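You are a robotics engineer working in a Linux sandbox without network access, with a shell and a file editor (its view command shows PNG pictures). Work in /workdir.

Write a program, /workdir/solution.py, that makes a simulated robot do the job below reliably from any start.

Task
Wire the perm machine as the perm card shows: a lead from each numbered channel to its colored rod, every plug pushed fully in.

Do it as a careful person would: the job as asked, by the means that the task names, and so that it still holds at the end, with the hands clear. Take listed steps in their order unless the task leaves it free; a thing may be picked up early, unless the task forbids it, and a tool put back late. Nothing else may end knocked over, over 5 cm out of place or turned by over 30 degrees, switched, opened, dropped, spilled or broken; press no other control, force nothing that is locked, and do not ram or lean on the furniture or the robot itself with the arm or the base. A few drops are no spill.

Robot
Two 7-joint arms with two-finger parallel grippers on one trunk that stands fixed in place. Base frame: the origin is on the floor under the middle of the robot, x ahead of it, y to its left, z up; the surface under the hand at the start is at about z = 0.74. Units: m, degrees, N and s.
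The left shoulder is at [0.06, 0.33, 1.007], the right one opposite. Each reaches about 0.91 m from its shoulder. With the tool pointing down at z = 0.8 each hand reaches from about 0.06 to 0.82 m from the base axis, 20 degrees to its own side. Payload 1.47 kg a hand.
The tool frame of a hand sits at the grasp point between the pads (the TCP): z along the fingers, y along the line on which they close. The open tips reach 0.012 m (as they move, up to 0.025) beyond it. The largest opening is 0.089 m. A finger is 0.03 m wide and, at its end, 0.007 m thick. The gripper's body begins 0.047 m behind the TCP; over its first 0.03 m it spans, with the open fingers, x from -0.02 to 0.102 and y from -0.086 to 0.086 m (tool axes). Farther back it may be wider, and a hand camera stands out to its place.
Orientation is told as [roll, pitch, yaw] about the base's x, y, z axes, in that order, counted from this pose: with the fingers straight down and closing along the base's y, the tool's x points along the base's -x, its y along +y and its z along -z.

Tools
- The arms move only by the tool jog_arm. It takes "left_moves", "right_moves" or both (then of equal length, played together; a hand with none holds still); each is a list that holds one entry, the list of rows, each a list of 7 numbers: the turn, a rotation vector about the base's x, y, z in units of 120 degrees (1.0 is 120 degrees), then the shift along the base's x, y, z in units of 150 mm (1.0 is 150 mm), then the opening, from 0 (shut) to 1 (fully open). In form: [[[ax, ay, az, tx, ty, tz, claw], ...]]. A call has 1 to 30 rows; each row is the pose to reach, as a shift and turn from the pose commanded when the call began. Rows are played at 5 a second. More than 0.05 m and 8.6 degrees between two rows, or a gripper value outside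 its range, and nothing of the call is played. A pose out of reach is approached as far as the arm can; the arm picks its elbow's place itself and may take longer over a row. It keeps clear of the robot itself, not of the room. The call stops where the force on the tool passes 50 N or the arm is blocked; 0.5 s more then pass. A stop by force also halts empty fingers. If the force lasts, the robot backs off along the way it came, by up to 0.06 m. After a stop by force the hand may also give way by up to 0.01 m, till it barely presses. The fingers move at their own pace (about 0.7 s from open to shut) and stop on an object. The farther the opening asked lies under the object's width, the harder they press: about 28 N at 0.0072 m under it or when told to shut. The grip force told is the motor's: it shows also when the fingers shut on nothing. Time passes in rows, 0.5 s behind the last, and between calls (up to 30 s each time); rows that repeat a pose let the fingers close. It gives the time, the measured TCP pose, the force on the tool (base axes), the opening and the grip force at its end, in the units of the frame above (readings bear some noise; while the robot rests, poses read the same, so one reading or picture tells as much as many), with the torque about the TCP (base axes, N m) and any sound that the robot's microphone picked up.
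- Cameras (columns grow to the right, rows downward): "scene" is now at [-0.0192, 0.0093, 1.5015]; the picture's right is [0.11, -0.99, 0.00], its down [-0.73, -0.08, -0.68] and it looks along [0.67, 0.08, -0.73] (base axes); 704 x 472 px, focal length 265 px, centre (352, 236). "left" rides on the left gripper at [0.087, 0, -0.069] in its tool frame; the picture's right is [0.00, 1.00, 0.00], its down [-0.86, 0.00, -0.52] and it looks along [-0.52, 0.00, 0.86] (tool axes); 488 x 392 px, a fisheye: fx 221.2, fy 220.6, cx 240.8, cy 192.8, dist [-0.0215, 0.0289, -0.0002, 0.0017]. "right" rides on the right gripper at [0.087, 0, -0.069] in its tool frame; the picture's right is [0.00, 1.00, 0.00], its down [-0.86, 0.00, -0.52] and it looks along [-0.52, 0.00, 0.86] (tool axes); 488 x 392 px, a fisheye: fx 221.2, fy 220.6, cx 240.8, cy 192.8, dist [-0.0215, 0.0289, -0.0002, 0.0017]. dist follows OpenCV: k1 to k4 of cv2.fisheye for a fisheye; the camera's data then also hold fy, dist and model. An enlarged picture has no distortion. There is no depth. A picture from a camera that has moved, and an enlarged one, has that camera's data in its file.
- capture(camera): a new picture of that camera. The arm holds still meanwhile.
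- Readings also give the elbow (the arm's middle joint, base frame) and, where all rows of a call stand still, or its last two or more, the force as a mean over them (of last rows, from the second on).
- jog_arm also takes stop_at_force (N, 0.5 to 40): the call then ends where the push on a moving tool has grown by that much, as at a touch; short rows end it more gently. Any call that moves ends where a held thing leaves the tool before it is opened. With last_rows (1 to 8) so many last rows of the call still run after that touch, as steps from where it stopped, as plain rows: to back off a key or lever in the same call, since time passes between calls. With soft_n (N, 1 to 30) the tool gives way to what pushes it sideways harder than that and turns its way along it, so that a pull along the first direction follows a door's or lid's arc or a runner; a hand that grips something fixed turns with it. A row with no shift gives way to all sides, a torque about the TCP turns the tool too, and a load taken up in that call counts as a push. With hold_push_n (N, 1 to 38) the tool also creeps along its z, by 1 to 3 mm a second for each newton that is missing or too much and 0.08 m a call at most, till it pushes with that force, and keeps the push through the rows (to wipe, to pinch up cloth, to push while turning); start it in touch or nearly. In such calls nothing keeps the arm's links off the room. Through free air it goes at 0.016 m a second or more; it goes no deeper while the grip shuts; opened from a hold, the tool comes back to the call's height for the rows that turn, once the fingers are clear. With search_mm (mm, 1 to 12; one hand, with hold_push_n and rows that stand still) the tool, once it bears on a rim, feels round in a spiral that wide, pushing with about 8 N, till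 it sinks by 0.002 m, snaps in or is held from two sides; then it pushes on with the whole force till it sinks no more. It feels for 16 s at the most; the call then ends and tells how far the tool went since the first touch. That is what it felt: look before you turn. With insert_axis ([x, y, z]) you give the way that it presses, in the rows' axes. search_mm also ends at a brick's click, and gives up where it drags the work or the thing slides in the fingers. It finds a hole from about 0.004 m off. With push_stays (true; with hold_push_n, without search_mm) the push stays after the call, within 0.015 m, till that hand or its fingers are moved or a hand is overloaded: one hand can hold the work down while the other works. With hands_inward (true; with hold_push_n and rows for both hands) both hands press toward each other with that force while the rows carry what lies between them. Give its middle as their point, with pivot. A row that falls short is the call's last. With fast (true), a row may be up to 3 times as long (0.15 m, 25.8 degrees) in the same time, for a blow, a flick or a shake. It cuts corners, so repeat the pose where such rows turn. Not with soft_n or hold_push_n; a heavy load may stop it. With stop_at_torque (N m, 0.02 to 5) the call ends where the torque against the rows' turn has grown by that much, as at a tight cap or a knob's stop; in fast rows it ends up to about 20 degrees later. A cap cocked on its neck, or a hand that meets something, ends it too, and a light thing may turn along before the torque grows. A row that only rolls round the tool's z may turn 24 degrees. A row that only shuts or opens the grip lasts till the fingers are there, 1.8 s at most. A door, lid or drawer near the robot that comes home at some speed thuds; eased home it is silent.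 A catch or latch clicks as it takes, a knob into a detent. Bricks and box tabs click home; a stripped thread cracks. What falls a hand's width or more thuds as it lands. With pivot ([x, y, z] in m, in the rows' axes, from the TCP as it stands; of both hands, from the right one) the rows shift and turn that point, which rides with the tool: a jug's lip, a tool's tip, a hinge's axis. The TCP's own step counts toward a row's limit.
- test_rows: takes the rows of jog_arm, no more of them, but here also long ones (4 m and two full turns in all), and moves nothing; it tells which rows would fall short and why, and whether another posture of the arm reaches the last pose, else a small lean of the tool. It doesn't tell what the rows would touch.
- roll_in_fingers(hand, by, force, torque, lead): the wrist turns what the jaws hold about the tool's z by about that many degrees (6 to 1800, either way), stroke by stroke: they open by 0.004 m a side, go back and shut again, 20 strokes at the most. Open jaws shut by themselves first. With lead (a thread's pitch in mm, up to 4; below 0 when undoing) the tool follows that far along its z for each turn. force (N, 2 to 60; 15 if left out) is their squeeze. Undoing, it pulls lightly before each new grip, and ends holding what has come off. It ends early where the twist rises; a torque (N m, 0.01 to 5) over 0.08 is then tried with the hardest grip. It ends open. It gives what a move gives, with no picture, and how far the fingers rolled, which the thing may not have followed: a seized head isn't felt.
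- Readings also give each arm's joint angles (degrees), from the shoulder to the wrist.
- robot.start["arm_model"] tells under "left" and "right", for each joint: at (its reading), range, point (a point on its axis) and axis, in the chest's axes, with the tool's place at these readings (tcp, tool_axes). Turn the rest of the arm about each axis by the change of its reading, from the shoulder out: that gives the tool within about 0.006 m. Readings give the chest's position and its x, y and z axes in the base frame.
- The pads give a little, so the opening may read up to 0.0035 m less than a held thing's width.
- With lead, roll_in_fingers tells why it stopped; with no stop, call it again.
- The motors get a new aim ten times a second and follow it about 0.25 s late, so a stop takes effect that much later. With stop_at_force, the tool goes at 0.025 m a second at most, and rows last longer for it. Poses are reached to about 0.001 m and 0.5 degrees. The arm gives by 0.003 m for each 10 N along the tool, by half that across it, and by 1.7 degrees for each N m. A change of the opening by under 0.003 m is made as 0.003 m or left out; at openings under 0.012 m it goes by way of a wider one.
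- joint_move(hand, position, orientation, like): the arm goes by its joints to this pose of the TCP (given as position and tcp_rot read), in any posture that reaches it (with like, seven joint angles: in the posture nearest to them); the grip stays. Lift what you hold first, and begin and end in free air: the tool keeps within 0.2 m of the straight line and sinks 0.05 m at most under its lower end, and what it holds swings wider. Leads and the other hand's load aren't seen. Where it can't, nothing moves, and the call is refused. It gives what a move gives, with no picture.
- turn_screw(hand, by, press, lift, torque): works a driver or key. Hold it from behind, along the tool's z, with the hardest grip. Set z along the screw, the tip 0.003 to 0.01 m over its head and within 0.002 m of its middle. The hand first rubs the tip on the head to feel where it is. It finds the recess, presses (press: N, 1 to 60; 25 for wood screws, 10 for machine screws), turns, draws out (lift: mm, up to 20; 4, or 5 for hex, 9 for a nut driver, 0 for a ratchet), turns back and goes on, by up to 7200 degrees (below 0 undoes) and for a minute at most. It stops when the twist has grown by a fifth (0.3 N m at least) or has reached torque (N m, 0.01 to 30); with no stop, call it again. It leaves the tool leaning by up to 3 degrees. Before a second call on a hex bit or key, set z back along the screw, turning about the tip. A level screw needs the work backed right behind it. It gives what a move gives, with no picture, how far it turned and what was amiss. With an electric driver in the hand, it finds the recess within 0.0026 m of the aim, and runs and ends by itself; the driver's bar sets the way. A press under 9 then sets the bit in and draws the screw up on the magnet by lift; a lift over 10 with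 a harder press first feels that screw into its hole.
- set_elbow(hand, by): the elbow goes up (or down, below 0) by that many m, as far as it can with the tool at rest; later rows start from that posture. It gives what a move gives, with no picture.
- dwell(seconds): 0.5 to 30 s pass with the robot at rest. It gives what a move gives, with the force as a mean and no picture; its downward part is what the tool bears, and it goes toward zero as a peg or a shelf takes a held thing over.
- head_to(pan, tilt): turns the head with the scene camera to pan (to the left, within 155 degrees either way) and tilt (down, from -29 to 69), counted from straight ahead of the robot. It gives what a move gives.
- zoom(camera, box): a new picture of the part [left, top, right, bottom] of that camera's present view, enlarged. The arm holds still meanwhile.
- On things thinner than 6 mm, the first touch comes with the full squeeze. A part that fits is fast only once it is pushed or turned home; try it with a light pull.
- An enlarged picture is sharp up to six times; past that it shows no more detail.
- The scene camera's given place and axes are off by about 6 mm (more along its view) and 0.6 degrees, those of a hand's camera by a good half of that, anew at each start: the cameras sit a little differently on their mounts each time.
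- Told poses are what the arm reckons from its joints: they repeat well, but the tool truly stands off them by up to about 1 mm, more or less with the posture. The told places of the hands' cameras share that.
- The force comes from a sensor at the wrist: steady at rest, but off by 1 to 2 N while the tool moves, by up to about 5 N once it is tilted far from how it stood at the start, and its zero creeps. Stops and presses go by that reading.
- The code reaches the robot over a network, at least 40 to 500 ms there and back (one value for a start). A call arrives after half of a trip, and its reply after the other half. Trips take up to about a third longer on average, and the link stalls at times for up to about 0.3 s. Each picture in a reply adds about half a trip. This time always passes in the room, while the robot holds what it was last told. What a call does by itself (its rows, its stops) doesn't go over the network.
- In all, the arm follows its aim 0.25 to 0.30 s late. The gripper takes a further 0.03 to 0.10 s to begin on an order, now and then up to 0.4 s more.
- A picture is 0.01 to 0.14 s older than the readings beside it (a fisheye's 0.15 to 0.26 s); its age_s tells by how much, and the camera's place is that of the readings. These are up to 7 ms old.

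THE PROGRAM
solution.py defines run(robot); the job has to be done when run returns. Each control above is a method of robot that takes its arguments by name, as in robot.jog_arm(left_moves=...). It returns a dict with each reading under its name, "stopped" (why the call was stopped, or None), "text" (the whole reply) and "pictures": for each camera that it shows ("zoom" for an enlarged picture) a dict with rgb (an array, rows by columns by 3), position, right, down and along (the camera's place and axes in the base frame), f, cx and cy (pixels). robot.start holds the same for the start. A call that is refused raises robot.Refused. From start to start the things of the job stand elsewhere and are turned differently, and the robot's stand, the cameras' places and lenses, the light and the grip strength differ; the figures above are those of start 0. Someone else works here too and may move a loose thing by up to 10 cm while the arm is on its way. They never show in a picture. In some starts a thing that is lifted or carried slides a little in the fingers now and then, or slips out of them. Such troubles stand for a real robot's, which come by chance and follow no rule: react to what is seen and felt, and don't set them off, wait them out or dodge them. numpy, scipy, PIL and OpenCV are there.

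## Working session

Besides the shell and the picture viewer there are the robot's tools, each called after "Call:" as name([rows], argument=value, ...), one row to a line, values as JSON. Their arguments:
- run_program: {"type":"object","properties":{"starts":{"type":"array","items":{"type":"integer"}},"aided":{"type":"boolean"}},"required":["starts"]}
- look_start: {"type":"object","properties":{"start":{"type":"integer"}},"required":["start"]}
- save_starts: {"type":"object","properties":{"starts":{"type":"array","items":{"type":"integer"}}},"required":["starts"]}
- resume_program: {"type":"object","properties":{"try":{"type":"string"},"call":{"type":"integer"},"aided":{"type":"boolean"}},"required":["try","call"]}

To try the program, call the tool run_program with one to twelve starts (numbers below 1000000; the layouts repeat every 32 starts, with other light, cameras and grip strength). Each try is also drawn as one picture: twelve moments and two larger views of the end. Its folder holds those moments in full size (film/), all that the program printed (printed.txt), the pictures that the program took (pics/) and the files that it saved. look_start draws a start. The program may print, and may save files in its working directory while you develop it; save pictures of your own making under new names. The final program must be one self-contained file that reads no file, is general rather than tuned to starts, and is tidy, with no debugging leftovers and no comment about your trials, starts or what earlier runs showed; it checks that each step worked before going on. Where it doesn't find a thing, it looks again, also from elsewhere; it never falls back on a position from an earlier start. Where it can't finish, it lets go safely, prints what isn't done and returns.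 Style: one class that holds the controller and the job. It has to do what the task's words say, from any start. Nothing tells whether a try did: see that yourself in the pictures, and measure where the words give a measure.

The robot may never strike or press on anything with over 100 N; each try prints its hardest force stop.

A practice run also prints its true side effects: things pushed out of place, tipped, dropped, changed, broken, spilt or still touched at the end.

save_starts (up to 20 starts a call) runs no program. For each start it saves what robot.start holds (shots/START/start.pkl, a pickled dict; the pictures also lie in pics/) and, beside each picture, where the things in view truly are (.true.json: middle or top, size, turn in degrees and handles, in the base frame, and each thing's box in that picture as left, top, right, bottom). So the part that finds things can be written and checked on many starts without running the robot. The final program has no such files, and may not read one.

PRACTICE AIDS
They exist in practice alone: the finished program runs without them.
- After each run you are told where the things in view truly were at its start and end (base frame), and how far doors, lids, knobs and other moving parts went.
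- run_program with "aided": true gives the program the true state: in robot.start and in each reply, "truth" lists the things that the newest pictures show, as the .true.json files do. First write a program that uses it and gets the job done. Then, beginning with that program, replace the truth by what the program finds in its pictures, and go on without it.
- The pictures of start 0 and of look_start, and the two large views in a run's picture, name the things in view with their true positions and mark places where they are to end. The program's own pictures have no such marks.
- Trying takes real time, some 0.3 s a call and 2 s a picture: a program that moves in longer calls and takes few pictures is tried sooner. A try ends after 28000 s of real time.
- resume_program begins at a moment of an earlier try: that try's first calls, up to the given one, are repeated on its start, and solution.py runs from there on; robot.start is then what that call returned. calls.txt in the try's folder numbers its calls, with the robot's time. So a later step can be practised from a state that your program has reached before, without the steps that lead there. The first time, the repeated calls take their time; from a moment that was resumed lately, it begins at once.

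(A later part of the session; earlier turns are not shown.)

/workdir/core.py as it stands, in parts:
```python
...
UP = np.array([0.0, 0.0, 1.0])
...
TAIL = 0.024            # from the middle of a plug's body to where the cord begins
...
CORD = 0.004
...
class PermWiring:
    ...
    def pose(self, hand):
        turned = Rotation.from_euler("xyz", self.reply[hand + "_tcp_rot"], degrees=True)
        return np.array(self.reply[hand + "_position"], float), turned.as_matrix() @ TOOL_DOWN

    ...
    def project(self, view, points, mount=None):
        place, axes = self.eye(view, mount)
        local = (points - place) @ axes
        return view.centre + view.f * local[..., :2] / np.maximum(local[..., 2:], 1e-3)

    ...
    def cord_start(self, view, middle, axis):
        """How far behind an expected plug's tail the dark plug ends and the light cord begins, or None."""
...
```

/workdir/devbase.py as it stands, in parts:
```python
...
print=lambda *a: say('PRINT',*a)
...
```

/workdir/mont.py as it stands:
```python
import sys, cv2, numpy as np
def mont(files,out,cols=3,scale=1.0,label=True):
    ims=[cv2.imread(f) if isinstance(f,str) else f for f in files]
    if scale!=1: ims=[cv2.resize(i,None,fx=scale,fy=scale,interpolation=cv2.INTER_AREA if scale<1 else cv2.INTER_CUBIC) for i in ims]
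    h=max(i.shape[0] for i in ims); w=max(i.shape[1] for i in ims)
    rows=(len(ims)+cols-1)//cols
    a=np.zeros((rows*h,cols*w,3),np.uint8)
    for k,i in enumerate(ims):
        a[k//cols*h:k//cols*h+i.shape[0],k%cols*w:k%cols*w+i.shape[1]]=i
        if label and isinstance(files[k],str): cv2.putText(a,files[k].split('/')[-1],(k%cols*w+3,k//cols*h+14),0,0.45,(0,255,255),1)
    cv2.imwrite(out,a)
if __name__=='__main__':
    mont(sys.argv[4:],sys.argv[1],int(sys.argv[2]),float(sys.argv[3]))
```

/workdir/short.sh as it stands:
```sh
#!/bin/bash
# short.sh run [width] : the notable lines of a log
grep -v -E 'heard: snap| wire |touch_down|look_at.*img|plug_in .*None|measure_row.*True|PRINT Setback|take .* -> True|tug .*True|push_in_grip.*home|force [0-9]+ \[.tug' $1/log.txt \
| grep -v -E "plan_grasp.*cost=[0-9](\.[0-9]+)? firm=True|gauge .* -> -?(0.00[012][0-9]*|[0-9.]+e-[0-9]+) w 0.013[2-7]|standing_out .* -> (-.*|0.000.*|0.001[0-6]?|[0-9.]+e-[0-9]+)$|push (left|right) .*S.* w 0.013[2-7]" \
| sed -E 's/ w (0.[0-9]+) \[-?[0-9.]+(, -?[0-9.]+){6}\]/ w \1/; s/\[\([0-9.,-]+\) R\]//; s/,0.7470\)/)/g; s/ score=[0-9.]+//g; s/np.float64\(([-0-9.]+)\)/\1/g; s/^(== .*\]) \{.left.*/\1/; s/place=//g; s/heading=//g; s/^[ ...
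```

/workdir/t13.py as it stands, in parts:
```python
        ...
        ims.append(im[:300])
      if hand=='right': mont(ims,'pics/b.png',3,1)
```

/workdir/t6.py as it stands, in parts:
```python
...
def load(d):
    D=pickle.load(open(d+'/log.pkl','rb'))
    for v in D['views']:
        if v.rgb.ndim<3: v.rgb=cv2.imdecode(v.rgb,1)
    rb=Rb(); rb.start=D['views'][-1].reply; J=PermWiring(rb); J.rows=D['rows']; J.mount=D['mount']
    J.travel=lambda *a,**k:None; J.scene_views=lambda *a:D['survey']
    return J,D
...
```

```bash
cd /workdir && ./short.sh runs/028_start14 125 | grep -v -E "^[0-9]+ lay_down|take .* False" | awk '/^==/{printf "%s/%s ",$2,$5; next} /gauge \[left\] -> None/{printf "GL%s ",$1; next} /gauge \[right\] -> None/{printf "GR%s ",$1; next} {print ""; print}' | cut -c1-400 | head -70; cat > t17.py <<'E'
# gauge views with the sampled line: t17.py run n...
import sys
from t6 import *
J,D=load(sys.argv[1]); ims=[]
for v in D['views']:
    if str(v.n) in sys.argv[2:]:
        J.reply=v.reply; p,a=J.pose(v.camera); m=p+a@v.held[v.camera].middle if v.held[v.camera] else None
        im=v.rgb[:,:,::-1].copy()
        if m is not None:
            for s in (-0.018,0,0.015): cv2.drawMarker(im,tuple(np.int32(J.project(v,m+UP*CORD/2+(TAIL+s)*a[:,0]))),(0,0,255),0,10)
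            print(v.n,v.held[v.camera].middle,J.cord_start(v,m,-a[:,0]),v.reply[v.camera+'_tcp_rot'])
        im=cv2.resize(im,(300,300)); cv2.putText(im,f'{v.n}',(5,20),0,0.6,(0,255,255),2); ims.append(im)
mont(ims,'pics/b.png',min(5,len(ims)),1)
E
python3 t17.py runs/028_start0 69 136 178 220 410 510 812 60 845 885
```

```text
51/14 
60 gauge [right] -> 0.0006 w 0.014

80 gauge [right] -> 0.0004 w 0.014

101 gauge [right] -> -1.076e-16 w 0.014

   push right -1.0/-0 0.9/0 1.9/3 3.1/6 4.3/10 4.8/13 5.2/16 6.0/21 10.3/18S off [-0.1 -0.5] w 0.014

111 push_in_grip [right ] -> snapped

116 push_from_behind [right 3] -> None
129/12 
132 plan_grasp  -> {cost=50 firm=False opening=0.038 turn=90}
154/12 GL172 196/12 271/10 GL289 313/10 GL322 338/10 GL347 363/10 
372 gauge [right] -> 0.0032 w 0.0137

381 gauge [left] -> 0.0002 w 0.0148

395 gauge [left] -> -0.0004 w 0.0148

   push left -0.5/0 1.8/1 3.3/2 4.6/4 6.2/7 7.5/10 10.4/10S 11.3/16 11.2/21 off [ 0.1 -0.4] w 0.0148
438/8 GL456 480/8 555/6 GL573 597/6 GL615 639/6 713/4 GL731 755/4 GL773 797/4 GL815 839/4 GL857 881/4 GL899 923/4 GL941 965/4 GL983 1007/4 GL1025 1049/4 1124/2 GL1142 1166/2 GL1184 1208/2 GL1226 1250/2 GL1268 1292/2 GL1310 1334/2 GL1352 1376/2 GL1394 1418/2 GL1436 1460/2 GL1478 1502/2 GL1520 1544/2 GL1562 1586/2 GL1604 1628/2 GL1646 1670/2 GL1688 1712/2 GL1730 1754/2 
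1766 look_at [left {(0.3645,0.4196) 57.48}] SETBACK a plug was not where the head had seen it

1766 take [left {(0.3645,0.4196) 57.48}] SETBACK a plug was not where the head had seen it
1785/2 
   force 1804 ['travel', 'tug'] {'left': [0.5, -2.3, -1.2], 'right': [-0.9, 0.6, -0.8]}

1826 push_in_grip [left ] -> snapped

1831 push_from_behind [left 0] -> None

PRINT All leads are wired as the card shows.

END {'left': {0, 1, 2, 3, 4, 5, 6}, 'right': {0, 1, 2, 3, 4, 5, 6}} elbow -0.3471 j1 -30.5 rows [array([0.5579, 0.3745, 0.557
60 [-0.0065 -0.      0.0213] -1.0755285551056204e-16 [10.0, -0.1, -100.5]
69 [-0.011   0.      0.0185] None [0.0, 0.2, 88.9]
136 [-0.0103  0.      0.0185] None [0.0, -0.2, 101.4]
178 [-0.0103  0.      0.0185] None [-0.3, -0.3, 93.5]
220 [-0.0102  0.      0.0185] None [0.2, -0.3, 93.1]
410 [-0.0135 -0.      0.0184] None [0.1, 0.2, 107.3]
510 [-0.0097  0.      0.0224] None [0.2, -0.1, 76.5]
812 [-0.0108 -0.      0.0185] None [0.2, -0.3, 116.9]
845 [-0.0093  0.      0.0185] -0.00040000000000010513 [0.1, -0.1, -116.9]
885 [-0.0093  0.      0.0185] -1.0755285551056204e-16 [-0.1, -0.3, -0.3]
```

View /workdir/pics/b.png

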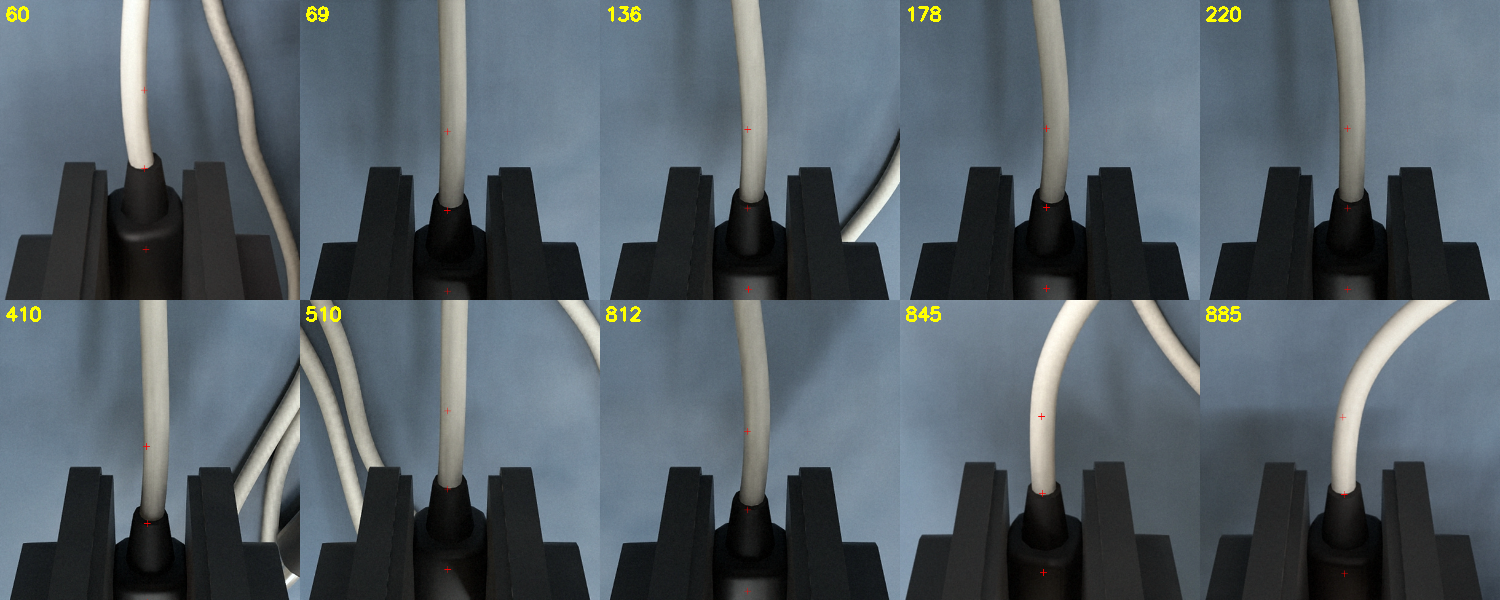

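```bash
cd /workdir && wc -l src/*.py && cat build.sh
```

```text
  185 src/00_head.py
  132 src/10_motion.py
   87 src/20_pictures.py
  201 src/30_equipment.py
  224 src/40_table.py
  183 src/50_grasp.py
  165 src/60_wire.py
  196 src/70_job.py
    4 src/90_tail.py
 1377 total
#!/bin/bash
cd /workdir
if [ "$1" = final ]; then cat src/*.py > solution.py; else cat src/*.py devbase.py "$@" > solution.py; fi
cat src/*.py > core.py; python3 -m py_compile solution.py
```

```bash
cd /workdir && cat src/00_head.py src/10_motion.py src/20_pictures.py
```

```text
"""Wire the perm machine: one lead from each channel to the rod that the perm card names.

The left hand serves the channels and the right hand the rods. For each lead both hands
take a plug, prove with a light tug that the two belong together, and push them home.
"""
from contextlib import suppress
from functools import cache
from itertools import product
from types import SimpleNamespace as Record

import cv2
import numpy as np
from scipy import ndimage
from scipy.optimize import least_squares, linear_sum_assignment
from scipy.spatial.transform import Rotation

HANDS = ("left", "right")
OTHER = {"left": "right", "right": "left"}
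OUTWARD = {"left": 1.0, "right": -1.0}
UP = np.array([0.0, 0.0, 1.0])
TOOL_DOWN = np.diag([-1.0, 1.0, -1.0])
POSTURE = [-15, -25, 0, 120, 0, 85, -105]   # joint angles with the elbow up and the wrist far from its stops

# Sizes of the equipment and the hands, in m.
TABLE = 0.74
JACKS = 7
JACK_HEIGHT = 0.04
MACHINE_HEIGHT = 0.12
PLUG_RADIUS = 0.007
SHOULDER = 0.014        # from the middle of a plug's body to either end of the body
TAIL = 0.024            # from the middle of a plug's body to where the cord begins
PIN = 0.010
CORD = 0.004
FULL_OPENING = 0.0888
LOOSE_OPENING = 0.021   # clears a plug, but not much more
RUN_UP = 0.07           # a plug is drawn this far before it is laid down
FINGER_HALF = 0.015
FINGER_END = 0.007
FINGER_TIP = 0.0255     # beyond the TCP, near the opening that holds a plug
HAND_BACK = 0.022       # the gripper's body stands out this far on the side away from the camera
HAND_CAMERA = np.array([0.087, 0.0, -0.069])
LEFT_SHOULDER = np.array([0.06, 0.33, 1.007])
WRIST_BEHIND = 0.247    # from the TCP to the wrist joint, along the tool
WRIST_ASIDE = 0.076     # and across it
STRETCH = (0.155, 0.635)    # from shoulder to wrist, with the elbow neither folded up nor straight


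class PermWiring:
    """The controller and the job."""

    class Setback(Exception):
        """A step did not work; the job goes on from a fresh look at the table."""

    def __init__(self, robot):
        self.robot = robot
        self.reply = robot.start
        self.aim = {hand: self.pose(hand) for hand in HANDS}
        self.opening = {hand: self.width(hand) for hand in HANDS}
        self.held = dict.fromkeys(HANDS)
        self.last_held = dict.fromkeys(HANDS)
        self.mount = {camera: np.zeros(6) for camera in HANDS + ("scene",)}
        self.rows = {}
        self.rod_of = []
        self.seated = {hand: set() for hand in HANDS}
        self.proud = set()
        self.jack_error = {hand: np.zeros(3) for hand in HANDS}
        self.table = None
        self.table_edge = None
        self.cord_length = None
        self.strangers = []
        self.troubles = []
        self.idle = 0

    # ------------------------------------------------------------------ geometry

    @staticmethod
    def way(heading):
        """The level unit vector of a heading in degrees."""
        return np.array([np.cos(np.radians(heading)), np.sin(np.radians(heading)), 0.0])

    @staticmethod
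    def heading(vector):
        return float(np.degrees(np.arctan2(vector[1], vector[0])))

    @staticmethod
    def wrap(angle):
        return (angle + 180.0) % 360.0 - 180.0

    @staticmethod
    def turn(vector):
        """The matrix of a rotation vector in degrees."""
        return Rotation.from_rotvec(vector, degrees=True).as_matrix()

    @staticmethod
    def turn_between(start, end):
        return Rotation.from_matrix(end @ start.T).as_rotvec(degrees=True)

    def tool(self, heading, roll=0.0):
        """Tool axes for a plug that points along a heading: fingers down, camera over the cord."""
        return self.turn(self.way(heading) * roll) @ self.turn(UP * heading) @ TOOL_DOWN

    @staticmethod
    @cache
    def hand_points(opening):
        """Points on the hull of the hand, in tool axes."""
        pad, knuckle = opening / 2, 0.053 + 0.42 * opening
        # Each part runs from one cross-section (x from, x to, y from, y to, z) to another.
        parts = [((-FINGER_HALF, FINGER_HALF, pad, pad + FINGER_END, FINGER_TIP),
                  (-FINGER_HALF, FINGER_HALF, pad, pad + FINGER_END, -0.015)),
                 ((-0.012, 0.012, pad, pad + 0.013, 0.010), (-0.015, 0.015, pad, pad + 0.018, -0.021)),
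                 ((-0.009, 0.009, pad, pad + 0.018, -0.018), (-0.009, 0.009, 0.03, knuckle, -0.042)),
                 ((-0.009, 0.009, 0.03, knuckle, -0.042), (-0.009, 0.009, 0.03, 0.052, -0.075)),
                 ((-HAND_BACK, HAND_BACK, 0.0, 0.051, -0.047), (-HAND_BACK, HAND_BACK, 0.0, 0.051, -0.11)),
                 ((-0.040, 0.040, 0.0, 0.020, -0.077), (-0.040, 0.040, 0.0, 0.020, -0.15)),
                 ((-0.028, 0.028, 0.0, 0.032, -0.077), (-0.030, 0.030, 0.0, 0.046, -0.15)),
                 ((0.070, 0.102, 0.0, 0.014, -0.055), (0.070, 0.102, 0.0, 0.014, -0.095))]
        grid = np.array(list(product(np.linspace(0, 1, 5), repeat=3)))
        u, v, t = grid[(np.abs(grid - 0.5) == 0.5).sum(1) >= 2].T
        points = []
        for near, far in parts:
            x0, x1, y0, y1, z = np.outer(near, 1 - t) + np.outer(far, t)
            points.append(np.column_stack([x0 + (x1 - x0) * u, y0 + (y1 - y0) * v, z]))
        points = np.vstack(points)
        return np.vstack([points, points * [1, -1, 1]])

    def blocks(self):
        """The machine, the rack and the seated plugs as boxes: origin, axes, low corner, high corner."""
        for hand, row in self.rows.items():
            axes = self.turn(UP * row.heading)
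            half = np.linalg.norm(row.jacks[0] - row.jacks[-1]) / 2
            if hand == "left":
                parts = [(0.0, 0.2, half + 0.036, MACHINE_HEIGHT - JACK_HEIGHT)]
            else:
                parts = [(0.0, 0.15, half + 0.015, 0.015), (-0.004, 0.15, half + 0.024, 0.012 - JACK_HEIGHT)]
            for front, back, side, top in parts:
                yield row.middle, axes, (front, -side, -JACK_HEIGHT), (back, side, top)
            for k in self.seated[hand]:
                yield row.jacks[k], axes, (-SHOULDER - TAIL, -PLUG_RADIUS, -PLUG_RADIUS), (0, PLUG_RADIUS, PLUG_RADIUS)

    def room(self, place, axes, opening):
        """How far a hand in this pose keeps from the blocks."""
        points, least = place + self.hand_points(round(opening, 3)) @ axes.T, np.inf
        for origin, frame, low, high in self.blocks():
            local = (points - origin) @ frame
            gaps = np.maximum(low - local, local - high)
            least = min(least, (np.linalg.norm(np.maximum(gaps, 0), axis=1) + np.minimum(gaps.max(1), 0)).min())
        return least

    @staticmethod
    def stretch(hand, place, axes):
        """How far the wrist is from the shoulder in a pose."""
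        offset = LEFT_SHOULDER * [1, OUTWARD[hand], 1] - place + axes[:, 2] * WRIST_BEHIND
        return np.hypot(offset @ axes[:, 2], np.linalg.norm(offset @ axes[:, :2]) - WRIST_ASIDE)

    def is_open(self, hand, pose, opening, gap):
        """Whether a pose is within easy reach and keeps a gap from the blocks."""
        return STRETCH[0] < self.stretch(hand, *pose) < STRETCH[1] and self.room(*pose, opening) > gap

    def bench(self, back=0.0, left=0.0):
        """A point on the table, measured from midway between the two rows of jacks."""
        middle, heading = (self.rows["left"].middle + self.rows["right"].middle) / 2, self.rows["left"].heading
        return np.append(middle[:2], TABLE) - self.way(heading) * back + self.way(heading + 90) * left

    def on_bench(self, points):
        """The back and left measures of points, as bench() takes them."""
        local = (points - self.bench()) @ self.turn(UP * self.rows["left"].heading)
        return -local[..., 0], local[..., 1]

    def burial(self, points, jacks=None):
        """How deep points lie within the area that cords wired to some jacks (by hand), or to all, hang over."""
        back, left = self.on_bench(points)
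        depth = 0.25 - back
        for hand in HANDS:
            served = self.rows[hand].jacks[list(jacks[hand] if jacks else range(JACKS))]
            edge = (self.on_bench(served)[1] * OUTWARD[hand]).max() + 0.04 - 0.8 * np.maximum(back - 0.1, 0)
            depth = np.minimum(depth, edge - left * OUTWARD[hand])
        return depth

    def inset(self, point):
        """How far a point lies within the table's edge."""
        return cv2.pointPolygonTest(np.float32(self.table_edge[:, :2]), (float(point[0]), float(point[1])), True)

    def across(self, hand):
        """The heading along the rows toward a hand's own side."""
        return self.rows[hand].heading + 90 * OUTWARD[hand]

    # ------------------------------------------------------------------ motion

    def pose(self, hand):
        turned = Rotation.from_euler("xyz", self.reply[hand + "_tcp_rot"], degrees=True)
        return np.array(self.reply[hand + "_position"], float), turned.as_matrix() @ TOOL_DOWN

    def force(self, hand):
        return np.array(self.reply[hand + "_ft_force"], float)

    def width(self, hand):
        return float(self.reply[hand + "_gripper_width"])

    def moves(self, paths):
        """The rows that take each hand through a list of poses."""
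        moves = {}
        for hand, path in paths.items():
            place, axes = self.aim[hand]
            claw = float(np.clip(self.opening[hand] / FULL_OPENING, 0, 1))
            moves[hand + "_moves"] = [[[*map(float, self.turn_between(axes, r) / 120),
                                        *map(float, (p - place) / 0.15), claw] for p, r in path]]
        return moves

    def play(self, paths, **options):
        """One call of jog_arm; tells whether it ran to its end."""
        self.reply = self.robot.jog_arm(**self.moves(paths), **options)
        for hand, path in paths.items():
            if self.reply["stopped"]:
                line = [pose for leg in zip([self.aim[hand], *path], path)
                        for pose in self.between(*leg, np.linspace(0, 1, 9))]
                self.aim[hand] = min(line, key=lambda pose: sum(self.deviation(hand, pose) / [0.001, 0.5]))
                if not self.arrived(hand, self.aim[hand]):
                    self.aim[hand] = self.pose(hand)
            else:
                self.aim[hand] = path[-1]
        for hand in HANDS:
            if self.held[hand]:
                self.last_held[hand] = self.pose(hand)[0]
                if self.width(hand) < 0.009:
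                    self.held[hand] = None
        return not self.reply["stopped"]

    def between(self, start, end, shares):
        spin = self.turn_between(start[1], end[1])
        return [(start[0] + (end[0] - start[0]) * s, self.turn(spin * s) @ start[1]) for s in shares]

    def move(self, goals, step=0.04, rows=1, **options):
        """Take the hands along straight lines to their goals (place, axes)."""
        start = {hand: self.aim[hand] for hand in goals}
        for hand, (place, axes) in goals.items():
            rows = max(rows, np.linalg.norm(place - start[hand][0]) / step,
                       np.linalg.norm(self.turn_between(start[hand][1], axes)) / 7.0)
        shares = np.linspace(0, 1, int(np.ceil(rows)) + 1)[1:]
        return all(self.play({hand: self.between(start[hand], goal, shares[first:first + 30])
                              for hand, goal in goals.items()}, **options) for first in range(0, len(shares), 30))

    def deviation(self, hand, goal):
        place, axes = self.pose(hand)
        return np.array([np.linalg.norm(place - goal[0]), np.linalg.norm(self.turn_between(axes, goal[1]))])

    def arrived(self, hand, goal):
        return all(self.deviation(hand, goal) < [0.002, 1.2])

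    def go(self, goals, **options):
        """A move through free air that has to arrive."""
        for _ in range(2):
            finished = self.move(goals, **options)
            if finished and not all(self.arrived(hand, goal) for hand, goal in goals.items()):
                self.move(goals, rows=3)
            goals = {hand: goal for hand, goal in goals.items() if not self.arrived(hand, goal)}
            self.aim.update({hand: self.pose(hand) for hand in goals})
            if not goals:
                return
            if not finished:
                break
        raise self.Setback(f"the {' and '.join(goals)} hand did not get where it was sent")

    def shifted(self, hand, shift):
        return self.aim[hand][0] + shift, self.aim[hand][1]

    def grip(self, hand, opening, shift=0.0):
        self.opening[hand] = opening
        self.play({hand: [self.shifted(hand, shift)] * 2})

    def line_is_free(self, hand, start, end):
        opening = max(self.opening[hand], self.width(hand))
        rooms = [self.room(*pose, opening) for pose in self.between(start, end, np.linspace(0, 1, 16))]
        return min(rooms) >= min(0.015, rooms[0], rooms[-1]) - 0.001

    def wrist(self, hand, axes):
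        """A tool's heading, counted outward within the turn that the wrist can make."""
        return (self.heading(-axes[:, 0]) * OUTWARD[hand] + 25) % 360 - 25

    def travel(self, goals, **options):
        """Go to the goals, rising first and sinking last where the equipment is in the way."""
        for hand, (place, axes) in goals.items():
            ends = [self.wrist(hand, r) for r in (self.aim[hand][1], axes)]
            if abs(ends[1] - ends[0]) > 170:
                halfway = np.append(self.aim[hand][0][:2], max(self.aim[hand][0][2], TABLE + 0.15))
                self.travel({hand: (halfway, self.tool(np.mean(ends) * OUTWARD[hand]))}, **options)
        for lift in np.arange(0, 0.2, 0.02):
            level = {hand: min(self.aim[hand][0][2], goal[0][2]) + lift for hand, goal in goals.items()}
            legs = {hand: [(np.append(p[:2], max(p[2], level[hand])), r) for p, r in (self.aim[hand], goal)]
                    for hand, goal in goals.items()}
            if all(self.line_is_free(hand, *leg) for hand, leg in legs.items()):
                break
        for stage in ({h: leg[0] for h, leg in legs.items()}, {h: leg[1] for h, leg in legs.items()}, goals):
            if any(np.linalg.norm(p - self.aim[h][0]) > 1e-4 or not np.allclose(r, self.aim[h][1], atol=1e-3)
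                   for h, (p, r) in stage.items()):
                self.go(stage, **options)

    def parking(self, hand):
        """A pose in which the arm does not hide the table from the head's camera."""
        return np.array([0.34, 0.02 + 0.42 * OUTWARD[hand], 1.1]), self.tool(90 * OUTWARD[hand])

    def park(self, hands=HANDS):
        """Raise the hands and take them out of the way by the joints, which also keeps the elbows in."""
        lifts = {hand: TABLE + 0.22 - self.aim[hand][0][2] for hand in hands}
        if max(lifts.values()) > 0.001:
            self.move({hand: self.shifted(hand, UP * lift - self.way(0) * 0.2 * lift * (self.aim[hand][0][0] > 0.45))
                       for hand, lift in lifts.items() if lift > 0})
        for hand in hands:
            goal = self.parking(hand)
            if self.arrived(hand, goal):
                continue
            angles = Rotation.from_matrix(goal[1] @ TOOL_DOWN).as_euler("xyz", degrees=True)
            try:
                self.reply = self.robot.joint_move(hand=hand, position=goal[0].tolist(),
                                                   orientation=angles.tolist(), like=POSTURE)
            except self.robot.Refused:
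                self.travel({hand: goal})
            self.aim[hand] = goal if self.arrived(hand, goal) else self.pose(hand)
    # ------------------------------------------------------------------ pictures

    def view(self, camera, picture):
        """A picture with its camera's place and axes (right, down, along) as they are told."""
        place = np.array(picture["position"], float)
        if camera in HANDS:
            tcp, axes = self.pose(camera)
            place = tcp + axes @ HAND_CAMERA
        return Record(camera=camera, rgb=picture["rgb"], f=picture["f"], place=place,
                      centre=np.array([picture["cx"], picture["cy"]]),
                      axes=np.column_stack([picture[name] for name in ("right", "down", "along")]))

    def zoom(self, camera, box):
        """An enlarged picture. A hand first comes to rest, as pictures are older than their readings."""
        if camera in HANDS:
            self.reply = self.robot.dwell(seconds=0.5)
        self.reply = {**self.reply, **self.robot.zoom(camera=camera, box=[int(edge) for edge in box])}
        return self.view(camera, self.reply["pictures"]["zoom"])

    def eye(self, view, mount=None):
        """The place and axes of a view's camera, corrected for how it sits on its mount."""
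        mount = self.mount[view.camera] if mount is None else mount
        return view.place + view.axes @ mount[:3], view.axes @ self.turn(mount[3:])

    def project(self, view, points, mount=None):
        place, axes = self.eye(view, mount)
        local = (points - place) @ axes
        return view.centre + view.f * local[..., :2] / np.maximum(local[..., 2:], 1e-3)

    def sheet(self, views, middle, right, down, size, grain):
        """Lay pictures on a plane; grain is the size of a pixel there."""
        columns, lines = (int(length / grain) | 1 for length in size)
        sheet = Record(right=right, down=down, grain=grain, eye=self.eye(views[0])[0],
                       origin=middle - (right * (columns - 1) + down * (lines - 1)) * grain / 2)
        points = self.point(sheet, np.dstack(np.meshgrid(np.arange(columns), np.arange(lines))))
        total, weights = np.zeros((lines, columns, 3), np.float32), np.zeros((lines, columns), np.float32)
        for view in views:
            pixels = np.float32(self.project(view, points) - 0.5)
            inside = np.minimum(pixels, np.array(view.rgb.shape[1::-1]) - 1 - pixels).min(2)
            weight = np.clip(inside, 0, 30) ** 2
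            total += weight[..., None] * cv2.remap(np.float32(view.rgb), pixels, None, cv2.INTER_LINEAR)
            weights += weight
        sheet.seen, sheet.rgb = weights > 0, total / np.maximum(weights, 1e-6)[..., None]
        return sheet

    def level_sheet(self, views, middle, heading, size, grain):
        """A view from above, with the heading pointing up."""
        return self.sheet(views, middle, self.way(heading - 90), -self.way(heading), size, grain)

    @staticmethod
    def point(sheet, pixels):
        pixels = np.asarray(pixels, float)
        return sheet.origin + sheet.grain * (pixels[..., :1] * sheet.right + pixels[..., 1:] * sheet.down)

    @staticmethod
    def pixel(sheet, points):
        offset = points - sheet.origin
        return np.stack([offset @ sheet.right, offset @ sheet.down], -1) / sheet.grain

    @staticmethod
    def sample(image, pixels):
        return ndimage.map_coordinates(image, [pixels[..., 1], pixels[..., 0]], order=1, mode="nearest")

    @staticmethod
    def around(image, radius):
        """The image as it is at twelve places on a circle round each pixel."""
        return np.array([cv2.warpAffine(image, np.float32([[1, 0, radius * np.cos(a)], [0, 1, radius * np.sin(a)]]),
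                                        image.shape[::-1]) for a in np.arange(12) * np.pi / 6])

    def spots(self, image, radius, blur):
        """How much darker each pixel is than the darkest part of a circle round it."""
        level = np.log(cv2.GaussianBlur(image, (0, 0), blur) + 10)
        return np.sort(self.around(level, radius), 0)[:4].mean(0) - level

    def scene_views(self, points, span=0.62):
        """Enlarged pictures from the head that together cover the points."""
        whole = self.view("scene", self.robot.capture(camera="scene")["pictures"]["scene"])
        frame = np.array(whole.rgb.shape[1::-1], float)
        pixels = np.clip(self.project(whole, points), 0, frame)
        tile = np.minimum(frame / frame[0] * whole.f * span, frame)
        low, high = pixels.min(0), pixels.max(0)
        counts = np.maximum(np.ceil((high - low - 0.08 * tile) / (0.92 * tile)), 1).astype(int)
        starts = [np.linspace(a, b - t, n) if n > 1 else [(a + b - t) / 2]
                  for a, b, t, n in zip(low, high, tile, counts)]
        corners = [np.clip(corner, 0, frame - tile) for corner in product(*starts)]
        return [self.zoom("scene", [*corner, *(corner + tile)]) for corner in corners]
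```

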